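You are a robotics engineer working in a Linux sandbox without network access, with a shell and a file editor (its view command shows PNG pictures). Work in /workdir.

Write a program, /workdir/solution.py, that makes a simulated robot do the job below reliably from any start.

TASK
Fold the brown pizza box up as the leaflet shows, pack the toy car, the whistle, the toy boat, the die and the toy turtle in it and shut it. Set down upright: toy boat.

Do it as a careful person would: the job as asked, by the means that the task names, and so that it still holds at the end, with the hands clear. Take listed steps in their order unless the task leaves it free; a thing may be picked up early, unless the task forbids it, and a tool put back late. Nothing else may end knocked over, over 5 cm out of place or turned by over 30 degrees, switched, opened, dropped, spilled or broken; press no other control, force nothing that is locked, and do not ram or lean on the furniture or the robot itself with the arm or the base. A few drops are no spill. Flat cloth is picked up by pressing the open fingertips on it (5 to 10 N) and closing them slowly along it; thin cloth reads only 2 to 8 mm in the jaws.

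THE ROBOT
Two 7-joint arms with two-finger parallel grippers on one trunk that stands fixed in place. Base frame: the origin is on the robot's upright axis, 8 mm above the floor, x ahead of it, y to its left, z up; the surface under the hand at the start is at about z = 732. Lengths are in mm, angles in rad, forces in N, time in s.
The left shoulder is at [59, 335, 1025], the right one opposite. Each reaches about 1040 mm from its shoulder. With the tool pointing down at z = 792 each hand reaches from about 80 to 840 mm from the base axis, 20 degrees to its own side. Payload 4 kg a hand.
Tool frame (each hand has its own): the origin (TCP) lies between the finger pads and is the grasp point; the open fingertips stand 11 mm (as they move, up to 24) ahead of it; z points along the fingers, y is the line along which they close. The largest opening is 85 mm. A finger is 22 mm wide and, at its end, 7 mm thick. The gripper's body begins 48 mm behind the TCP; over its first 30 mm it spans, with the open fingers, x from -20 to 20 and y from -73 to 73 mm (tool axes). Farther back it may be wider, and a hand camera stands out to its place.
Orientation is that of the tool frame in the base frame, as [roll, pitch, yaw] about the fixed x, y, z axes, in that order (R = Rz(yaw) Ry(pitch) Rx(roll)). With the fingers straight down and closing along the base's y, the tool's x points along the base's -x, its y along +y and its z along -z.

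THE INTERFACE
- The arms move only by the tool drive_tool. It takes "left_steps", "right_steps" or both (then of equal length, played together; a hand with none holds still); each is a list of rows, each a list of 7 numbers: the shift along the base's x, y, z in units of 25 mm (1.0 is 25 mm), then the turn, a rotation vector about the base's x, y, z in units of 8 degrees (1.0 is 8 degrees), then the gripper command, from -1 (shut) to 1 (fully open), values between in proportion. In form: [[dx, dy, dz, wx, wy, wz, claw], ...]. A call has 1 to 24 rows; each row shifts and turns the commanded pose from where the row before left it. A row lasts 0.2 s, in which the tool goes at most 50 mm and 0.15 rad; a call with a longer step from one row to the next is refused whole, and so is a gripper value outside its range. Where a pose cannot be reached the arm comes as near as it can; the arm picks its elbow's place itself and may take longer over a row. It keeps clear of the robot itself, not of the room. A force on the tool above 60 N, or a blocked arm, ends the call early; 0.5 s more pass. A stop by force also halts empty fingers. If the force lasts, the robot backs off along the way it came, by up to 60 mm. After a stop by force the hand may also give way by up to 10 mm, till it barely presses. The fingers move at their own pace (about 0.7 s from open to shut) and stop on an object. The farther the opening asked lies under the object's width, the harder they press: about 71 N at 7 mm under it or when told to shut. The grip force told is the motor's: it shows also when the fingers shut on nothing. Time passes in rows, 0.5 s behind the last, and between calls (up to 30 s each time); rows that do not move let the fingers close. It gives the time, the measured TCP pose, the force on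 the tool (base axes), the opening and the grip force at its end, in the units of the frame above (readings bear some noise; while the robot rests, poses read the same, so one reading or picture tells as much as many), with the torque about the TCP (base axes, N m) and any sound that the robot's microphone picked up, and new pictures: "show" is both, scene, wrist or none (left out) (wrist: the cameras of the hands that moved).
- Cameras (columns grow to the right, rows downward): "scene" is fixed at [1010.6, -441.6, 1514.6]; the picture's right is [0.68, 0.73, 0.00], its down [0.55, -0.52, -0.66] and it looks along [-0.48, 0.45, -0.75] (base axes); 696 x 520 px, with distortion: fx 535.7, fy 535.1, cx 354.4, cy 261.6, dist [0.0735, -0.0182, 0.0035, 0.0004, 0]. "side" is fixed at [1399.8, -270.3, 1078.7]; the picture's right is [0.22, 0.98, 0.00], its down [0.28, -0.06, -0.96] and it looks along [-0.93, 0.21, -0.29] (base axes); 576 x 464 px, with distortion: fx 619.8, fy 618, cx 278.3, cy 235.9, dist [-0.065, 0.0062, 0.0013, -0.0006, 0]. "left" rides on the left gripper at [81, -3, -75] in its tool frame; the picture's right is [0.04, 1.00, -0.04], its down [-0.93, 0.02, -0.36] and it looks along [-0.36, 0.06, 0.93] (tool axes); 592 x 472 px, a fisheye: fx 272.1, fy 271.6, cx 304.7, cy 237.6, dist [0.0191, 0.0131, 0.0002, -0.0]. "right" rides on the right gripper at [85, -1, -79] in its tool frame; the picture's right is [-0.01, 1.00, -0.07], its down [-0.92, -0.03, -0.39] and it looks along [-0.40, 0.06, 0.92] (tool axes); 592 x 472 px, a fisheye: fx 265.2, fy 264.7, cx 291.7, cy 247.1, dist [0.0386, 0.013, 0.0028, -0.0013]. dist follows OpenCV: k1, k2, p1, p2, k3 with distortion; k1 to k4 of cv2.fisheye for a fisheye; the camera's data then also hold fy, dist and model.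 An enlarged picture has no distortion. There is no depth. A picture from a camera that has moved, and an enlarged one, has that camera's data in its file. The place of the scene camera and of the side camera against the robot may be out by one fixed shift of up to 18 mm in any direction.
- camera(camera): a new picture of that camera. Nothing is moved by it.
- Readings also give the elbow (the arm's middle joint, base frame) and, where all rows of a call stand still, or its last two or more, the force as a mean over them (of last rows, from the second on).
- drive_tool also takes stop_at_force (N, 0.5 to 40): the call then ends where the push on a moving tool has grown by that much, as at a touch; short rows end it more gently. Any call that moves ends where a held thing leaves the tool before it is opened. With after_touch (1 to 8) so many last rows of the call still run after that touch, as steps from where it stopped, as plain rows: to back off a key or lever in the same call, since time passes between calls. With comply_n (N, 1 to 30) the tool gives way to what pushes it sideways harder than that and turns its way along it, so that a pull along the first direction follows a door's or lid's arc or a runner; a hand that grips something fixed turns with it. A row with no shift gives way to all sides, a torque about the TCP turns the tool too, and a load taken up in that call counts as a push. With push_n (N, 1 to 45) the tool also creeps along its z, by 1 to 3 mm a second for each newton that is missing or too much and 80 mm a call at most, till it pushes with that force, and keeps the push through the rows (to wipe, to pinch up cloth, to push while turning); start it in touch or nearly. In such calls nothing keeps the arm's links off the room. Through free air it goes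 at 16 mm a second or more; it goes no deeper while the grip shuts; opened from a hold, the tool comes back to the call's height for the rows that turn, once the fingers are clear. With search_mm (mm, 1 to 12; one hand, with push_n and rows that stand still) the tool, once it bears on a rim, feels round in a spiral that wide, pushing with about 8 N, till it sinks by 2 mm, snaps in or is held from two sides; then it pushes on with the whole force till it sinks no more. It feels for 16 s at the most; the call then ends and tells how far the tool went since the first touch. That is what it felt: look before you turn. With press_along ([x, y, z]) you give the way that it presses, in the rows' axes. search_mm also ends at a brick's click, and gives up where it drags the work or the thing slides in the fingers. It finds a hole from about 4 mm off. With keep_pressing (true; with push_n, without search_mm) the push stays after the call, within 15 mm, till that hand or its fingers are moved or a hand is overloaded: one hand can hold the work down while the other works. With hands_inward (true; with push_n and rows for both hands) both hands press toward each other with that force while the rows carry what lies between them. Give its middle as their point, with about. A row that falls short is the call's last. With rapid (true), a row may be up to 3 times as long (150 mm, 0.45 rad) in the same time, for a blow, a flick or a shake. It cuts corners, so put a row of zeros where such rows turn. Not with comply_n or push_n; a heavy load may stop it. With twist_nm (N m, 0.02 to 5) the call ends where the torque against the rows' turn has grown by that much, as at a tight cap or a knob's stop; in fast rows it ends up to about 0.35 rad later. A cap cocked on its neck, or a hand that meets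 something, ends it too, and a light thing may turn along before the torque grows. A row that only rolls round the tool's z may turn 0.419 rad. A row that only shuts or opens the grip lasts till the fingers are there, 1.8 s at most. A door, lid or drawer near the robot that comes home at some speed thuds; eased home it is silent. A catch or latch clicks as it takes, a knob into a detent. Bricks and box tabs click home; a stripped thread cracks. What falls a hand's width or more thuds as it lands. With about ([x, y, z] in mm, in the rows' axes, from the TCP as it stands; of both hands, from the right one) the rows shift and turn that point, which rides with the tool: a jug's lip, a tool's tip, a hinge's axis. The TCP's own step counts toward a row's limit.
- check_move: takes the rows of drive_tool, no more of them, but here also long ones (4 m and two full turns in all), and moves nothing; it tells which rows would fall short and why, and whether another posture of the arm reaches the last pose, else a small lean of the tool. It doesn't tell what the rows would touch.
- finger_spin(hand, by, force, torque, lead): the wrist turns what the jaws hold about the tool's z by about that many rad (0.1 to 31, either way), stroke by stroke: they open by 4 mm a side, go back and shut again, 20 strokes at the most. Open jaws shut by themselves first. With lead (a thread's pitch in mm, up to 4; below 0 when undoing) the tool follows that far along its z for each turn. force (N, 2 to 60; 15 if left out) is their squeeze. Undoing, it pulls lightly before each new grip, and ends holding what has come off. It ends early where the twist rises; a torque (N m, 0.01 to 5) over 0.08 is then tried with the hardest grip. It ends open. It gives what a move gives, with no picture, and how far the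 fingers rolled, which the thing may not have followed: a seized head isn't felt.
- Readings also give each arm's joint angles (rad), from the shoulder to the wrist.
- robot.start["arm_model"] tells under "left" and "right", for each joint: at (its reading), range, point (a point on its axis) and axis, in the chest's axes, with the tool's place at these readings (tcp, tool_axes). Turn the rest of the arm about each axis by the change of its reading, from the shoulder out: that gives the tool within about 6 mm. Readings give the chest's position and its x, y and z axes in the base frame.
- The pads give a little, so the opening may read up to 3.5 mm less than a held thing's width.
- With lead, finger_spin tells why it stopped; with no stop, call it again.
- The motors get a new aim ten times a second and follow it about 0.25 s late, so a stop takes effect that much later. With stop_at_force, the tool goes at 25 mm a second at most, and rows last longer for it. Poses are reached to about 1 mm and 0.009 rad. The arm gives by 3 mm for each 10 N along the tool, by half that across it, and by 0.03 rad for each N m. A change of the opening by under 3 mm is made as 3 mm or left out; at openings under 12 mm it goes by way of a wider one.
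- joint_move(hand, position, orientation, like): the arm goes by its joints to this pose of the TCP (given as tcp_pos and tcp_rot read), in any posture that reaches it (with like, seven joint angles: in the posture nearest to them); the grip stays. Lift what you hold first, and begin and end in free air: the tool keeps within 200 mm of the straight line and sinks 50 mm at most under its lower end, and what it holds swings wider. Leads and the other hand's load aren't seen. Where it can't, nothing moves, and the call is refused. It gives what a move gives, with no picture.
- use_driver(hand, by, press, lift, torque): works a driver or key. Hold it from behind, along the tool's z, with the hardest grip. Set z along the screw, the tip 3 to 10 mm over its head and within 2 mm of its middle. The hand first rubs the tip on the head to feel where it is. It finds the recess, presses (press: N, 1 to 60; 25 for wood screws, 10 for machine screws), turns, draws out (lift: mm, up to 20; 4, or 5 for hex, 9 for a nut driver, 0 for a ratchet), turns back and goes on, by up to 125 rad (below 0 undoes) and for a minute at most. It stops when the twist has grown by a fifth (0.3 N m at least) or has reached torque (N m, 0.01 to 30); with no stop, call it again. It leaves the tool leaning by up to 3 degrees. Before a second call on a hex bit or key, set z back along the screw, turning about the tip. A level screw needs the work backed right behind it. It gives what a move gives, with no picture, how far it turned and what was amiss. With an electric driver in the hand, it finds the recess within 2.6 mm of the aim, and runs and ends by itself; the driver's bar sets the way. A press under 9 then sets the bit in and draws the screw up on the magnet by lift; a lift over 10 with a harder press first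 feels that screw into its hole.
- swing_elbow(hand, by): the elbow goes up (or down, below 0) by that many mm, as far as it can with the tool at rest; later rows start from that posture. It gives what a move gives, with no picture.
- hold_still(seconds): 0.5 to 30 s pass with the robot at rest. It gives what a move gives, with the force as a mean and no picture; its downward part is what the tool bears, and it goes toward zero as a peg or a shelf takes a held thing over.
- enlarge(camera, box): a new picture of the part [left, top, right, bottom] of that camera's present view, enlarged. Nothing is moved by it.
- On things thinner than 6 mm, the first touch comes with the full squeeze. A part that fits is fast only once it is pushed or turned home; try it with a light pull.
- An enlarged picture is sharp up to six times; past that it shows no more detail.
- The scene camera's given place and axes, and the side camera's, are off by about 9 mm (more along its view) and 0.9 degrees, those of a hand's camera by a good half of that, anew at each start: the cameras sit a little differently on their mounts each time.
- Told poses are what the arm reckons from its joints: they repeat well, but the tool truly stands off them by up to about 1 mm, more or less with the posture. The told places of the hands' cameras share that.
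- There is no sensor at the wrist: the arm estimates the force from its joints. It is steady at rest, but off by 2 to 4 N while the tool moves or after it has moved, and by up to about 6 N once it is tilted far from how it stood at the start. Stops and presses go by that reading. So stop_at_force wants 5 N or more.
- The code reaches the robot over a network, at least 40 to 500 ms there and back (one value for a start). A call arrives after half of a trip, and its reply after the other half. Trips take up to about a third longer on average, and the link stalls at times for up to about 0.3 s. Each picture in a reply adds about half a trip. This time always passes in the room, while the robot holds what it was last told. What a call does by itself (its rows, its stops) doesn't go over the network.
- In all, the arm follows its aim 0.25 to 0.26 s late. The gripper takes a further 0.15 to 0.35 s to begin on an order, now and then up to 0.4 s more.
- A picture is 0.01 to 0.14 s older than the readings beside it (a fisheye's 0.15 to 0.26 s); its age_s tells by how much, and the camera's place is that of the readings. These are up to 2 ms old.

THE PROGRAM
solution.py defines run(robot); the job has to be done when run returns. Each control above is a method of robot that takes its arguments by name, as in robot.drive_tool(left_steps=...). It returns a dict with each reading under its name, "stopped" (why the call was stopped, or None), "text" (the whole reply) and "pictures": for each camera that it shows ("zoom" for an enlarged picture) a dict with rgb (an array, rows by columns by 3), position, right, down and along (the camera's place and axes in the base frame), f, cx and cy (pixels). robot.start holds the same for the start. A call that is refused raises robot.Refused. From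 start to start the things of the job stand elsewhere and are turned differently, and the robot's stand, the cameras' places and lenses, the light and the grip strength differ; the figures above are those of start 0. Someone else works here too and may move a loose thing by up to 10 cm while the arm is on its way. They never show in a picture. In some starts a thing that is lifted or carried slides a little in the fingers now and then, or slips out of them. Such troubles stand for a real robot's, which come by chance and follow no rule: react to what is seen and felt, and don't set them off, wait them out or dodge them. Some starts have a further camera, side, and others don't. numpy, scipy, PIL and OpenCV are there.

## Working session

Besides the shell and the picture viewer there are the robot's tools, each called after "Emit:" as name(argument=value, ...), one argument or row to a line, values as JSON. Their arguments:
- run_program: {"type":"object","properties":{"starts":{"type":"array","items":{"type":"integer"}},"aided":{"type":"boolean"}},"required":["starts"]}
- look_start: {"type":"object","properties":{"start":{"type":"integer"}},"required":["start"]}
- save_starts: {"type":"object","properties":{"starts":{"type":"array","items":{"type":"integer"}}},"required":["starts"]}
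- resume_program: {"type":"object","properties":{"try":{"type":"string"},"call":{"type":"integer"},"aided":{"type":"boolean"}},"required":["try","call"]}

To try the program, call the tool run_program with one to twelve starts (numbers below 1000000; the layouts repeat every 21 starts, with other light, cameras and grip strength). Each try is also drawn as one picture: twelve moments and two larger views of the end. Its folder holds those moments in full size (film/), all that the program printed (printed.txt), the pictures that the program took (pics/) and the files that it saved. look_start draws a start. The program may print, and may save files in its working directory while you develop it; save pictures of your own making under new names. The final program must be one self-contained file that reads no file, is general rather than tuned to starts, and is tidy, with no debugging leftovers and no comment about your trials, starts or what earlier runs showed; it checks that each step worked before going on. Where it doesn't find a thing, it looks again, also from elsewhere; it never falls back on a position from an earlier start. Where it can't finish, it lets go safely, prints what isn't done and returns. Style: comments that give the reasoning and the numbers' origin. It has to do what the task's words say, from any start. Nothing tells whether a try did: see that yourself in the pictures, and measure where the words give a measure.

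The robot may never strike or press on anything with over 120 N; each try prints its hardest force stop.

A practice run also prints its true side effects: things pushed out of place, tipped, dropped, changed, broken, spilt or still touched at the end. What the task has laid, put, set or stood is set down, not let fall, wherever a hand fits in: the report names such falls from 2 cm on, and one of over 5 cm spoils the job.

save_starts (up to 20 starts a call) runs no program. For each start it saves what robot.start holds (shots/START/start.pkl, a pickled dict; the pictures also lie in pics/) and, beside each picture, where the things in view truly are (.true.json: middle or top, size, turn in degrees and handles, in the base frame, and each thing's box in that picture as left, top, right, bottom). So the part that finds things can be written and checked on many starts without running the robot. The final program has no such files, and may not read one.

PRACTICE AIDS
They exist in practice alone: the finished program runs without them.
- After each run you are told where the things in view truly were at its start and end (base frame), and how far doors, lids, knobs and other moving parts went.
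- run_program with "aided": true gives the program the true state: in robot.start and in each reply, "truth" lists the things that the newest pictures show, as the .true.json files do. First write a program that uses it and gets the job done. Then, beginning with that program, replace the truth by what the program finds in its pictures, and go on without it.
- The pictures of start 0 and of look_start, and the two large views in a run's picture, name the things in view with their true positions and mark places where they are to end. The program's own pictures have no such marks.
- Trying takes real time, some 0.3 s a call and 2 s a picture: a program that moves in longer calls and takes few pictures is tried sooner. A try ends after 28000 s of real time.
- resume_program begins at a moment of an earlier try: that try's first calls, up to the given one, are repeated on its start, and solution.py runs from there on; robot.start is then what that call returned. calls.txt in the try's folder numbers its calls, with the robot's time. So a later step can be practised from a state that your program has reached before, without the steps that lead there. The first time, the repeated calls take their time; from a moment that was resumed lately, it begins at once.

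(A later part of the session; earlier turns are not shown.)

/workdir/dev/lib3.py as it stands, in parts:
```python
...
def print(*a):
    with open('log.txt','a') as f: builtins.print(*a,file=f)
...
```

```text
truly, at the start (base frame, mm): brown pizza box middle [538.0, -72.0, 748.0], turned -111.0 degrees; toy car middle [664.0, 43.0, 758.0], turned 165.0 degrees; brown pizza box inside top [540.0, -72.0, 749.0], turned -111.0 degrees; whistle middle [367.0, 55.0, 755.0], turned 166.0 degrees; toy boat middle [355.0, 112.0, 760.0], turned -177.0 degrees; die middle [607.0, 76.0, 759.0], turned 44.0 degrees; toy turtle middle [847.0, 12.0, 757.0], turned -64.0 degrees; box leaflet middle [621.0, 252.0, 879.0], turned -6.0 degrees; brown pizza box right side middle [502.0, -167.0, 748.0], turned to 0.0 degrees (shut 90.0, open 0.0); folded orange t-shirt middle [511.0, 501.0, 778.0], turned 85.0 degrees; brown pizza box right back ear middle [597.0, -203.0, 748.0], turned to 0.0 degrees (shut 90.0, open 0.0); brown pizza box left front ear middle [477.0, 61.0, 748.0], turned to -0.0 degrees (shut 90.0, open 0.0); brown pizza box right front ear middle [405.0, -130.0, 748.0], turned to -0.0 degrees (shut 90.0, open 0.0); brown pizza box left side middle [575.0, 24.0, 748.0], turned to 0.0 degrees (shut 90.0, open 0.0); brown pizza box back wall middle [634.0, -108.0, 748.0], turned to -0.0 degrees (shut 90.0, open 0.0); brown pizza box front wall middle [443.0, -35.0, 748.0], turned to -0.0 degrees (shut 90.0, open 0.0)
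truly, at the end (base frame, mm): brown pizza box middle [588.0, -81.0, 748.0], turned 90.0 degrees; toy car middle [544.0, -43.0, 761.0], turned -179.0 degrees; brown pizza box inside top [586.0, -81.0, 749.0], turned 90.0 degrees; whistle middle [615.0, -47.0, 758.0], turned -179.0 degrees; toy boat middle [545.0, -123.0, 763.0], turned 179.0 degrees; die middle [581.0, -78.0, 762.0], turned 0.0 degrees; toy turtle middle [623.0, -111.0, 760.0], turned -20.0 degrees; box leaflet middle [621.0, 252.0, 879.0], turned -6.0 degrees; brown pizza box left back ear middle [509.0, -139.0, 768.0], turned to 89.3 degrees (shut 90.0, open 0.0); brown pizza box left lid wing middle [583.0, -158.0, 772.0], turned to 89.4 degrees (shut 90.0, open 0.0); brown pizza box left side middle [587.0, -163.0, 769.0], turned to 89.9 degrees (shut 90.0, open 0.0); folded orange t-shirt middle [511.0, 501.0, 778.0], turned 85.0 degrees; folded orange t-shirt middle [501.0, 498.0, 756.0], turned 82.0 degrees; brown pizza box back wall middle [505.0, -81.0, 769.0], turned to 87.0 degrees (shut 90.0, open 0.0); brown pizza box lid middle [581.0, -81.0, 787.0], turned to 94.4 degrees (shut 90.0, open 0.0); brown pizza box left front ear middle [666.0, -137.0, 768.0], turned to 89.5 degrees (shut 90.0, open 0.0)
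truly, parts that move: brown pizza box right side turns from 90 (shut) to 0 (open) degrees: 0 at the start, 0 to 146.5 on the way, 89.6 at the end; brown pizza box right back ear turns from 90 (shut) to 0 (open) degrees: 0 at the start, -27.9 to 158 on the way, 89.5 at the end; brown pizza box left front ear turns from 90 (shut) to 0 (open) degrees: -0 at the start, -21.5 to 151.3 on the way, 89.5 at the end; brown pizza box right front ear turns from 90 (shut) to 0 (open) degrees: -0 at the start, -27.9 to 153.7 on the way, 89.5 at the end; brown pizza box left side turns from 90 (shut) to 0 (open) degrees: 0 at the start, 0 to 143.6 on the way, 89.9 at the end; brown pizza box back wall turns from 90 (shut) to 0 (open) degrees: -0 at the start, -1.3 to 90.1 on the way, 87 at the end; brown pizza box front wall turns from 90 (shut) to 0 (open) degrees: -0 at the start, -0 to 90.7 on the way, 89.3 at the end; brown pizza box right lid wing turns from 90 (shut) to 0 (open) degrees: 0 at the start, 0 to 156.5 on the way, 90.2 at the end

start 8404: the program ran to its end; ended at 902 s after 510 calls; force stops 0; side effects: none; picture: runs/105_start8404/film.png
truly, at the start (base frame, mm): brown pizza box middle [497.0, -71.0, 739.0], turned -97.0 degrees; toy car middle [589.0, 90.0, 748.0], turned 165.0 degrees; brown pizza box inside top [499.0, -72.0, 740.0], turned -97.0 degrees; whistle middle [313.0, 39.0, 746.0], turned -73.0 degrees; toy boat middle [353.0, 104.0, 752.0], turned -30.0 degrees; die middle [763.0, 38.0, 749.0], turned 178.0 degrees; toy turtle middle [698.0, 61.0, 747.0], turned -39.0 degrees; box leaflet middle [565.0, 253.0, 870.0], turned -1.0 degrees; brown pizza box right side middle [485.0, -173.0, 739.0], turned to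 0.0 degrees (shut 90.0, open 0.0); brown pizza box right back ear middle [586.0, -184.0, 739.0], turned to 0.0 degrees (shut 90.0, open 0.0); brown pizza box back wall middle [599.0, -83.0, 739.0], turned to -0.0 degrees (shut 90.0, open 0.0); brown pizza box right front ear middle [382.0, -160.0, 739.0], turned to -0.0 degrees (shut 90.0, open 0.0); brown pizza box front wall middle [396.0, -59.0, 739.0], turned to -0.0 degrees (shut 90.0, open 0.0); brown pizza box right lid wing middle [687.0, -187.0, 739.0], turned to 0.0 degrees (shut 90.0, open 0.0); brown pizza box wall top middle [372.0, -57.0, 739.0], turned to 0.0 degrees (shut 90.0, open 0.0); brown pizza box lid middle [695.0, -95.0, 739.0], turned to 0.0 degrees (shut 90.0, open 0.0)
truly, at the end (base frame, mm): brown pizza box middle [590.0, -82.0, 739.0], turned 91.0 degrees; toy car middle [544.0, -42.0, 751.0], turned -178.0 degrees; brown pizza box inside top [588.0, -82.0, 740.0], turned 91.0 degrees; whistle middle [620.0, -120.0, 749.0], turned 0.0 degrees; toy boat middle [619.0, -40.0, 755.0], turned -1.0 degrees; die middle [583.0, -81.0, 752.0], turned 91.0 degrees; toy turtle middle [549.0, -121.0, 750.0], turned -2.0 degrees; box leaflet middle [565.0, 253.0, 870.0], turned -1.0 degrees; brown pizza box left back ear middle [513.0, -142.0, 759.0], turned to 89.3 degrees (shut 90.0, open 0.0); folded orange t-shirt middle [442.0, 486.0, 768.0], turned 90.0 degrees; brown pizza box left side middle [591.0, -164.0, 759.0], turned to 89.7 degrees (shut 90.0, open 0.0); brown pizza box left lid wing middle [587.0, -158.0, 762.0], turned to 93.9 degrees (shut 90.0, open 0.0); folded orange t-shirt middle [432.0, 482.0, 747.0], turned 88.0 degrees; brown pizza box back wall middle [507.0, -84.0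, 759.0], turned to 87.0 degrees (shut 90.0, open 0.0); brown pizza box lid middle [583.0, -83.0, 778.0], turned to 94.3 degrees (shut 90.0, open 0.0); brown pizza box left front ear middle [669.0, -137.0, 759.0], turned to 89.5 degrees (shut 90.0, open 0.0)
truly, parts that move: brown pizza box right side turns from 90 (shut) to 0 (open) degrees: 0 at the start, 0 to 147.1 on the way, 89.7 at the end; brown pizza box right back ear turns from 90 (shut) to 0 (open) degrees: 0 at the start, -30.5 to 156.4 on the way, 89.3 at the end; brown pizza box back wall turns from 90 (shut) to 0 (open) degrees: -0 at the start, -1.8 to 90.2 on the way, 87 at the end; brown pizza box right front ear turns from 90 (shut) to 0 (open) degrees: -0 at the start, -30.6 to 152.9 on the way, 89.5 at the end; brown pizza box front wall turns from 90 (shut) to 0 (open) degrees: -0 at the start, -0 to 90.8 on the way, 89.3 at the end; brown pizza box right lid wing turns from 90 (shut) to 0 (open) degrees: 0 at the start, 0 to 159.6 on the way, 93.7 at the end; brown pizza box wall top turns from 90 (shut) to 0 (open) degrees: 0 at the start, 0 to 98.3 on the way, 86.7 at the end; brown pizza box lid turns from 90 (shut) to 0 (open) degrees: 0 at the start, -1 to 94.3 on the way, 94.3 at the end

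start 8406: the program ran to its end; ended at 875 s after 549 calls; force stops 0; side effects: none; picture: runs/105_start8406/film.png
truly, at the start (base frame, mm): brown pizza box middle [553.0, -32.0, 741.0], turned -96.0 degrees; toy car middle [743.0, 159.0, 751.0], turned -97.0 degrees; brown pizza box inside top [555.0, -32.0, 743.0], turned -96.0 degrees; whistle middle [924.0, 171.0, 748.0], turned -22.0 degrees; toy boat middle [390.0, 113.0, 754.0], turned 6.0 degrees; die middle [507.0, 138.0, 751.0], turned -115.0 degrees; toy turtle middle [839.0, 164.0, 749.0], turned 120.0 degrees; brown pizza box right side middle [543.0, -134.0, 741.0], turned to 0.0 degrees (shut 90.0, open 0.0); box leaflet middle [660.0, 323.0, 872.0], turned 5.0 degrees; brown pizza box right front ear middle [440.0, -123.0, 741.0], turned to -0.0 degrees (shut 90.0, open 0.0); brown pizza box right back ear middle [644.0, -143.0, 741.0], turned to 0.0 degrees (shut 90.0, open 0.0); brown pizza box front wall middle [451.0, -22.0, 741.0], turned to -0.0 degrees (shut 90.0, open 0.0); brown pizza box left front ear middle [459.0, 80.0, 741.0], turned to -0.0 degrees (shut 90.0, open 0.0); brown pizza box wall top middle [427.0, -20.0, 741.0], turned to 0.0 degrees (shut 90.0, open 0.0); brown pizza box inner wall middle [404.0, -18.0, 741.0], turned to 0.0 degrees (shut 90.0, open 0.0); brown pizza box left side middle [563.0, 70.0, 741.0], turned to 0.0 degrees (shut 90.0, open 0.0)
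truly, at the end (base frame, mm): brown pizza box middle [584.0, -39.0, 741.0], turned 91.0 degrees; toy car middle [542.0, 10.0, 754.0], turned 2.0 degrees; brown pizza box inside top [583.0, -39.0, 743.0], turned 91.0 degrees; whistle middle [535.0, -79.0, 751.0], turned -89.0 degrees; toy boat middle [616.0, -76.0, 757.0], turned 0.0 degrees; die middle [578.0, -43.0, 754.0], turned -179.0 degrees; toy turtle middle [616.0, -7.0, 752.0], turned 162.0 degrees; box leaflet middle [660.0, 323.0, 872.0], turned 5.0 degrees; brown pizza box left back ear middle [507.0, -99.0, 762.0], turned to 89.3 degrees (shut 90.0, open 0.0); brown pizza box left lid wing middle [581.0, -116.0, 764.0], turned to 87.8 degrees (shut 90.0, open 0.0); brown pizza box left side middle [586.0, -120.0, 762.0], turned to 89.6 degrees (shut 90.0, open 0.0); folded orange t-shirt middle [501.0, 550.0, 771.0], turned 96.0 degrees; folded orange t-shirt middle [492.0, 545.0, 750.0], turned 93.0 degrees; brown pizza box back wall middle [502.0, -40.0, 762.0], turned to 87.0 degrees (shut 90.0, open 0.0); brown pizza box lid middle [577.0, -39.0, 780.0], turned to 94.7 degrees (shut 90.0, open 0.0); brown pizza box left front ear middle [664.0, -93.0, 762.0], turned to 89.5 degrees (shut 90.0, open 0.0)
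truly, parts that move: brown pizza box right side turns from 90 (shut) to 0 (open) degrees: 0 at the start, 0 to 145.6 on the way, 89.6 at the end; brown pizza box right front ear turns from 90 (shut) to 0 (open) degrees: -0 at the start, -27.1 to 150.7 on the way, 89.5 at the end; brown pizza box right back ear turns from 90 (shut) to 0 (open) degrees: 0 at the start, -27 to 157.7 on the way, 89.3 at the end; brown pizza box front wall turns from 90 (shut) to 0 (open) degrees: -0 at the start, -0 to 90.8 on the way, 89.3 at the end; brown pizza box left front ear turns from 90 (shut) to 0 (open) degrees: -0 at the start, -25.7 to 150.3 on the way, 89.5 at the end; brown pizza box wall top turns from 90 (shut) to 0 (open) degrees: 0 at the start, 0 to 97.8 on the way, 86.1 at the end; brown pizza box inner wall turns from 90 (shut) to 0 (open) degrees: 0 at the start, 0 to 108.7 on the way, 92.9 at the end; brown pizza box left side turns from 90 (shut) to 0 (open) degrees: 0 at the start, 0 to 145.1 on the way, 89.6 at the end

start 8407: the program ran to its end; ended at 833 s after 519 calls; force stops 0; side effects: none; picture: runs/105_start8407/film.png
truly, at the start (base frame, mm): brown pizza box middle [536.0, -118.0, 735.0], turned 89.0 degrees; toy car middle [539.0, 28.0, 744.0], turned -7.0 degrees; brown pizza box inside top [534.0, -118.0, 736.0], turned 89.0 degrees; whistle middle [324.0, 18.0, 742.0], turned -63.0 degrees; toy boat middle [410.0, 49.0, 746.0], turned 158.0 degrees; die middle [618.0, 20.0, 745.0], turned -96.0 degrees; toy turtle middle [841.0, -7.0, 742.0], turned -39.0 degrees; box leaflet middle [617.0, 192.0, 866.0], turned -3.0 degrees; brown pizza box left back ear middle [433.0, -218.0, 735.0], turned to 0.0 degrees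 (shut 90.0, open 0.0); brown pizza box left side middle [534.0, -220.0, 735.0], turned to 0.0 degrees (shut 90.0, open 0.0); brown pizza box left lid wing middle [333.0, -207.0, 735.0], turned to 0.0 degrees (shut 90.0, open 0.0); brown pizza box back wall middle [434.0, -116.0, 735.0], turned to -0.0 degrees (shut 90.0, open 0.0); brown pizza box left front ear middle [638.0, -222.0, 735.0], turned to -0.0 degrees (shut 90.0, open 0.0); brown pizza box right back ear middle [436.0, -15.0, 735.0], turned to 0.0 degrees (shut 90.0, open 0.0); brown pizza box lid middle [337.0, -115.0, 735.0], turned to 0.0 degrees (shut 90.0, open 0.0); brown pizza box right side middle [538.0, -16.0, 735.0], turned to 0.0 degrees (shut 90.0, open 0.0)
truly, at the end (base frame, mm): brown pizza box middle [577.0, -153.0, 735.0], turned 89.0 degrees; toy car middle [539.0, -111.0, 747.0], turned -1.0 degrees; brown pizza box inside top [575.0, -152.0, 736.0], turned 89.0 degrees; whistle middle [535.0, -192.0, 745.0], turned -4.0 degrees; toy boat middle [605.0, -110.0, 749.0], turned 180.0 degrees; die middle [569.0, -148.0, 748.0], turned 179.0 degrees; toy turtle middle [610.0, -183.0, 745.0], turned -5.0 degrees; box leaflet middle [617.0, 192.0, 866.0], turned -3.0 degrees; brown pizza box left back ear middle [498.0, -210.0, 755.0], turned to 89.3 degrees (shut 90.0, open 0.0); brown pizza box left lid wing middle [571.0, -230.0, 757.0], turned to 87.7 degrees (shut 90.0, open 0.0); brown pizza box left side middle [576.0, -234.0, 755.0], turned to 89.5 degrees (shut 90.0, open 0.0); folded orange t-shirt middle [490.0, 439.0, 764.0], turned 88.0 degrees; folded orange t-shirt middle [480.0, 435.0, 743.0], turned 86.0 degrees; brown pizza box back wall middle [494.0, -151.0, 755.0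], turned to 87.2 degrees (shut 90.0, open 0.0); brown pizza box lid middle [570.0, -152.0, 773.0], turned to 94.8 degrees (shut 90.0, open 0.0); brown pizza box left front ear middle [655.0, -210.0, 755.0], turned to 89.5 degrees (shut 90.0, open 0.0)
truly, parts that move: brown pizza box left back ear turns from 90 (shut) to 0 (open) degrees: 0 at the start, -27.9 to 158.1 on the way, 89.3 at the end; brown pizza box left side turns from 90 (shut) to 0 (open) degrees: 0 at the start, 0 to 146.3 on the way, 89.5 at the end; brown pizza box left lid wing turns from 90 (shut) to 0 (open) degrees: 0 at the start, -0.1 to 154.7 on the way, 87.7 at the end; brown pizza box back wall turns from 90 (shut) to 0 (open) degrees: -0 at the start, -1.7 to 90.3 on the way, 87.2 at the end; brown pizza box left front ear turns from 90 (shut) to 0 (open) degrees: -0 at the start, -27.9 to 152.7 on the way, 89.5 at the end; brown pizza box right back ear turns from 90 (shut) to 0 (open) degrees: 0 at the start, -13.1 to 156.9 on the way, 89.3 at the end; brown pizza box lid turns from 90 (shut) to 0 (open) degrees: 0 at the start, -0.2 to 94.8 on the way, 94.8 at the end; brown pizza box right side turns from 90 (shut) to 0 (open) degrees: 0 at the start, 0 to 140.5 on the way, 89.8 at the end

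start 8410: the program ran to its end; ended at 889 s after 545 calls; force stops 0; side effects: none; picture: runs/105_start8410/film.png
truly, at the start (base frame, mm): brown pizza box middle [637.0, -212.0, 736.0], turned 103.0 degrees; toy car middle [413.0, -14.0, 746.0], turned -70.0 degrees; brown pizza box inside top [635.0, -212.0, 738.0], turned 103.0 degrees; whistle middle [531.0, -14.0, 744.0], turned -16.0 degrees; toy boat middle [631.0, -26.0, 749.0], turned -1.0 degrees; die middle [758.0, -35.0, 747.0], turned 21.0 degrees; toy turtle middle [905.0, -86.0, 745.0], turned -125.0 degrees; brown pizza box left back ear middle [561.0, -334.0, 736.0], turned to 0.0 degrees (shut 90.0, open 0.0); brown pizza box left lid wing middle [461.0, -348.0, 736.0], turned to 0.0 degrees (shut 90.0, open 0.0); box leaflet middle [660.0, 106.0, 868.0], turned -4.0 degrees; brown pizza box back wall middle [537.0, -235.0, 736.0], turned to -0.0 degrees (shut 90.0, open 0.0); brown pizza box lid middle [443.0, -257.0, 736.0], turned to 0.0 degrees (shut 90.0, open 0.0); brown pizza box left side middle [660.0, -311.0, 736.0], turned to 0.0 degrees (shut 90.0, open 0.0); brown pizza box lid flap middle [352.0, -278.0, 736.0], turned to 0.0 degrees (shut 90.0, open 0.0); folded orange t-shirt middle [537.0, 354.0, 766.0], turned 87.0 degrees; brown pizza box right lid wing middle [419.0, -167.0, 736.0], turned to 0.0 degrees (shut 90.0, open 0.0)
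truly, at the end (base frame, mm): brown pizza box middle [566.0, -241.0, 736.0], turned 89.0 degrees; toy car middle [525.0, -200.0, 749.0], turned -2.0 degrees; brown pizza box inside top [564.0, -241.0, 738.0], turned 89.0 degrees; whistle middle [596.0, -199.0, 747.0], turned -2.0 degrees; toy boat middle [524.0, -283.0, 752.0], turned 179.0 degrees; die middle [559.0, -237.0, 750.0], turned 89.0 degrees; toy turtle middle [598.0, -272.0, 748.0], turned -161.0 degrees; box leaflet middle [660.0, 106.0, 868.0], turned -4.0 degrees; brown pizza box left side middle [565.0, -322.0, 757.0], turned to 89.5 degrees (shut 90.0, open 0.0); brown pizza box left lid wing middle [560.0, -317.0, 759.0], turned to 91.8 degrees (shut 90.0, open 0.0); brown pizza box left back ear middle [487.0, -298.0, 757.0], turned to 89.3 degrees (shut 90.0, open 0.0); folded orange t-shirt middle [537.0, 354.0, 766.0], turned 87.0 degrees; brown pizza box back wall middle [483.0, -239.0, 757.0], turned to 87.1 degrees (shut 90.0, open 0.0); brown pizza box left front ear middle [644.0, -298.0, 757.0], turned to 89.5 degrees (shut 90.0, open 0.0); brown pizza box lid middle [559.0, -240.0, 775.0], turned to 94.8 degrees (shut 90.0, open 0.0); folded orange t-shirt middle [527.0, 351.0, 745.0], turned 85.0 degrees
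truly, parts that move: brown pizza box left back ear turns from 90 (shut) to 0 (open) degrees: 0 at the start, -22.5 to 157.8 on the way, 89.3 at the end; brown pizza box left lid wing turns from 90 (shut) to 0 (open) degrees: 0 at the start, -0.1 to 158.1 on the way, 91.8 at the end; brown pizza box back wall turns from 90 (shut) to 0 (open) degrees: -0 at the start, -1.7 to 90.3 on the way, 87.1 at the end; brown pizza box lid turns from 90 (shut) to 0 (open) degrees: 0 at the start, -2.1 to 94.8 on the way, 94.8 at the end; brown pizza box left side turns from 90 (shut) to 0 (open) degrees: 0 at the start, 0 to 144 on the way, 89.5 at the end; brown pizza box lid flap turns from 90 (shut) to 0 (open) degrees: 0 at the start, -1.5 to 124.9 on the way, 84.7 at the end; brown pizza box right lid wing turns from 90 (shut) to 0 (open) degrees: 0 at the start, 0 to 155.3 on the way, 91.1 at the end; brown pizza box right back ear turns from 90 (shut) to 0 (open) degrees: 0 at the start, -20.1 to 156.5 on the way, 89.4 at the end

start 8412: the program ran to its end; ended at 941 s after 559 calls; force stops 0; side effects: none; picture: runs/105_start8412/film.png
truly, at the start (base frame, mm): brown pizza box middle [614.0, -146.0, 744.0], turned 131.0 degrees; toy car middle [422.0, -25.0, 753.0], turned 60.0 degrees; brown pizza box inside top [612.0, -147.0, 745.0], turned 131.0 degrees; whistle middle [870.0, -20.0, 752.0], turned -91.0 degrees; toy boat middle [608.0, 47.0, 757.0], turned 179.0 degrees; die middle [930.0, 40.0, 754.0], turned -3.0 degrees; toy turtle middle [473.0, 30.0, 753.0], turned 27.0 degrees; brown pizza box back wall middle [536.0, -213.0, 744.0], turned to -0.0 degrees (shut 90.0, open 0.0); brown pizza box lid middle [463.0, -277.0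, 744.0], turned to -0.0 degrees (shut 90.0, open 0.0); brown pizza box right lid wing middle [400.0, -209.0, 744.0], turned to 0.0 degrees (shut 90.0, open 0.0); brown pizza box right back ear middle [470.0, -136.0, 744.0], turned to 0.0 degrees (shut 90.0, open 0.0); brown pizza box left lid wing middle [522.0, -348.0, 744.0], turned to 0.0 degrees (shut 90.0, open 0.0); brown pizza box left back ear middle [604.0, -290.0, 744.0], turned to 0.0 degrees (shut 90.0, open 0.0); brown pizza box lid flap middle [393.0, -337.0, 744.0], turned to 0.0 degrees (shut 90.0, open 0.0); brown pizza box right side middle [547.0, -69.0, 744.0], turned to 0.0 degrees (shut 90.0, open 0.0); brown pizza box left side middle [681.0, -224.0, 744.0], turned to 0.0 degrees (shut 90.0, open 0.0)
truly, at the end (base frame, mm): brown pizza box middle [578.0, -157.0, 744.0], turned 91.0 degrees; toy car middle [534.0, -117.0, 756.0], turned 1.0 degrees; brown pizza box inside top [576.0, -157.0, 745.0], turned 91.0 degrees; whistle middle [621.0, -135.0, 755.0], turned -109.0 degrees; toy boat middle [537.0, -199.0, 760.0], turned -180.0 degrees; die middle [563.0, -162.0, 757.0], turned -89.0 degrees; toy turtle middle [609.0, -197.0, 756.0], turned 94.0 degrees; brown pizza box left back ear middle [501.0, -217.0, 764.0], turned to 89.5 degrees (shut 90.0, open 0.0); brown pizza box left side middle [579.0, -239.0, 764.0], turned to 89.5 degrees (shut 90.0, open 0.0); box leaflet middle [668.0, 208.0, 875.0], turned 2.0 degrees; brown pizza box left lid wing middle [574.0, -233.0, 766.0], turned to 92.3 degrees (shut 90.0, open 0.0); folded orange t-shirt middle [506.0, 434.0, 773.0], turned 95.0 degrees; folded orange t-shirt middle [496.0, 429.0, 752.0], turned 92.0 degrees; brown pizza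 box back wall middle [495.0, -158.0, 764.0], turned to 87.1 degrees (shut 90.0, open 0.0); brown pizza box lid middle [571.0, -157.0, 782.0], turned to 94.8 degrees (shut 90.0, open 0.0); brown pizza box left front ear middle [657.0, -211.0, 764.0], turned to 89.5 degrees (shut 90.0, open 0.0)
truly, parts that move: brown pizza box back wall turns from 90 (shut) to 0 (open) degrees: -0 at the start, -1.8 to 90.5 on the way, 87.1 at the end; brown pizza box lid turns from 90 (shut) to 0 (open) degrees: -0 at the start, -0.8 to 94.8 on the way, 94.8 at the end; brown pizza box right lid wing turns from 90 (shut) to 0 (open) degrees: 0 at the start, 0 to 167 on the way, 97 at the end; brown pizza box right back ear turns from 90 (shut) to 0 (open) degrees: 0 at the start, -11.6 to 155.2 on the way, 89.3 at the end; brown pizza box left lid wing turns from 90 (shut) to 0 (open) degrees: 0 at the start, 0 to 157.5 on the way, 92.3 at the end; brown pizza box left back ear turns from 90 (shut) to 0 (open) degrees: 0 at the start, -20.1 to 159.3 on the way, 89.5 at the end; brown pizza box lid flap turns from 90 (shut) to 0 (open) degrees: 0 at the start, -0.6 to 124.7 on the way, 84.7 at the end; brown pizza box right side turns from 90 (shut) to 0 (open) degrees: 0 at the start, 0 to 139.8 on the way, 89.9 at the end
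```

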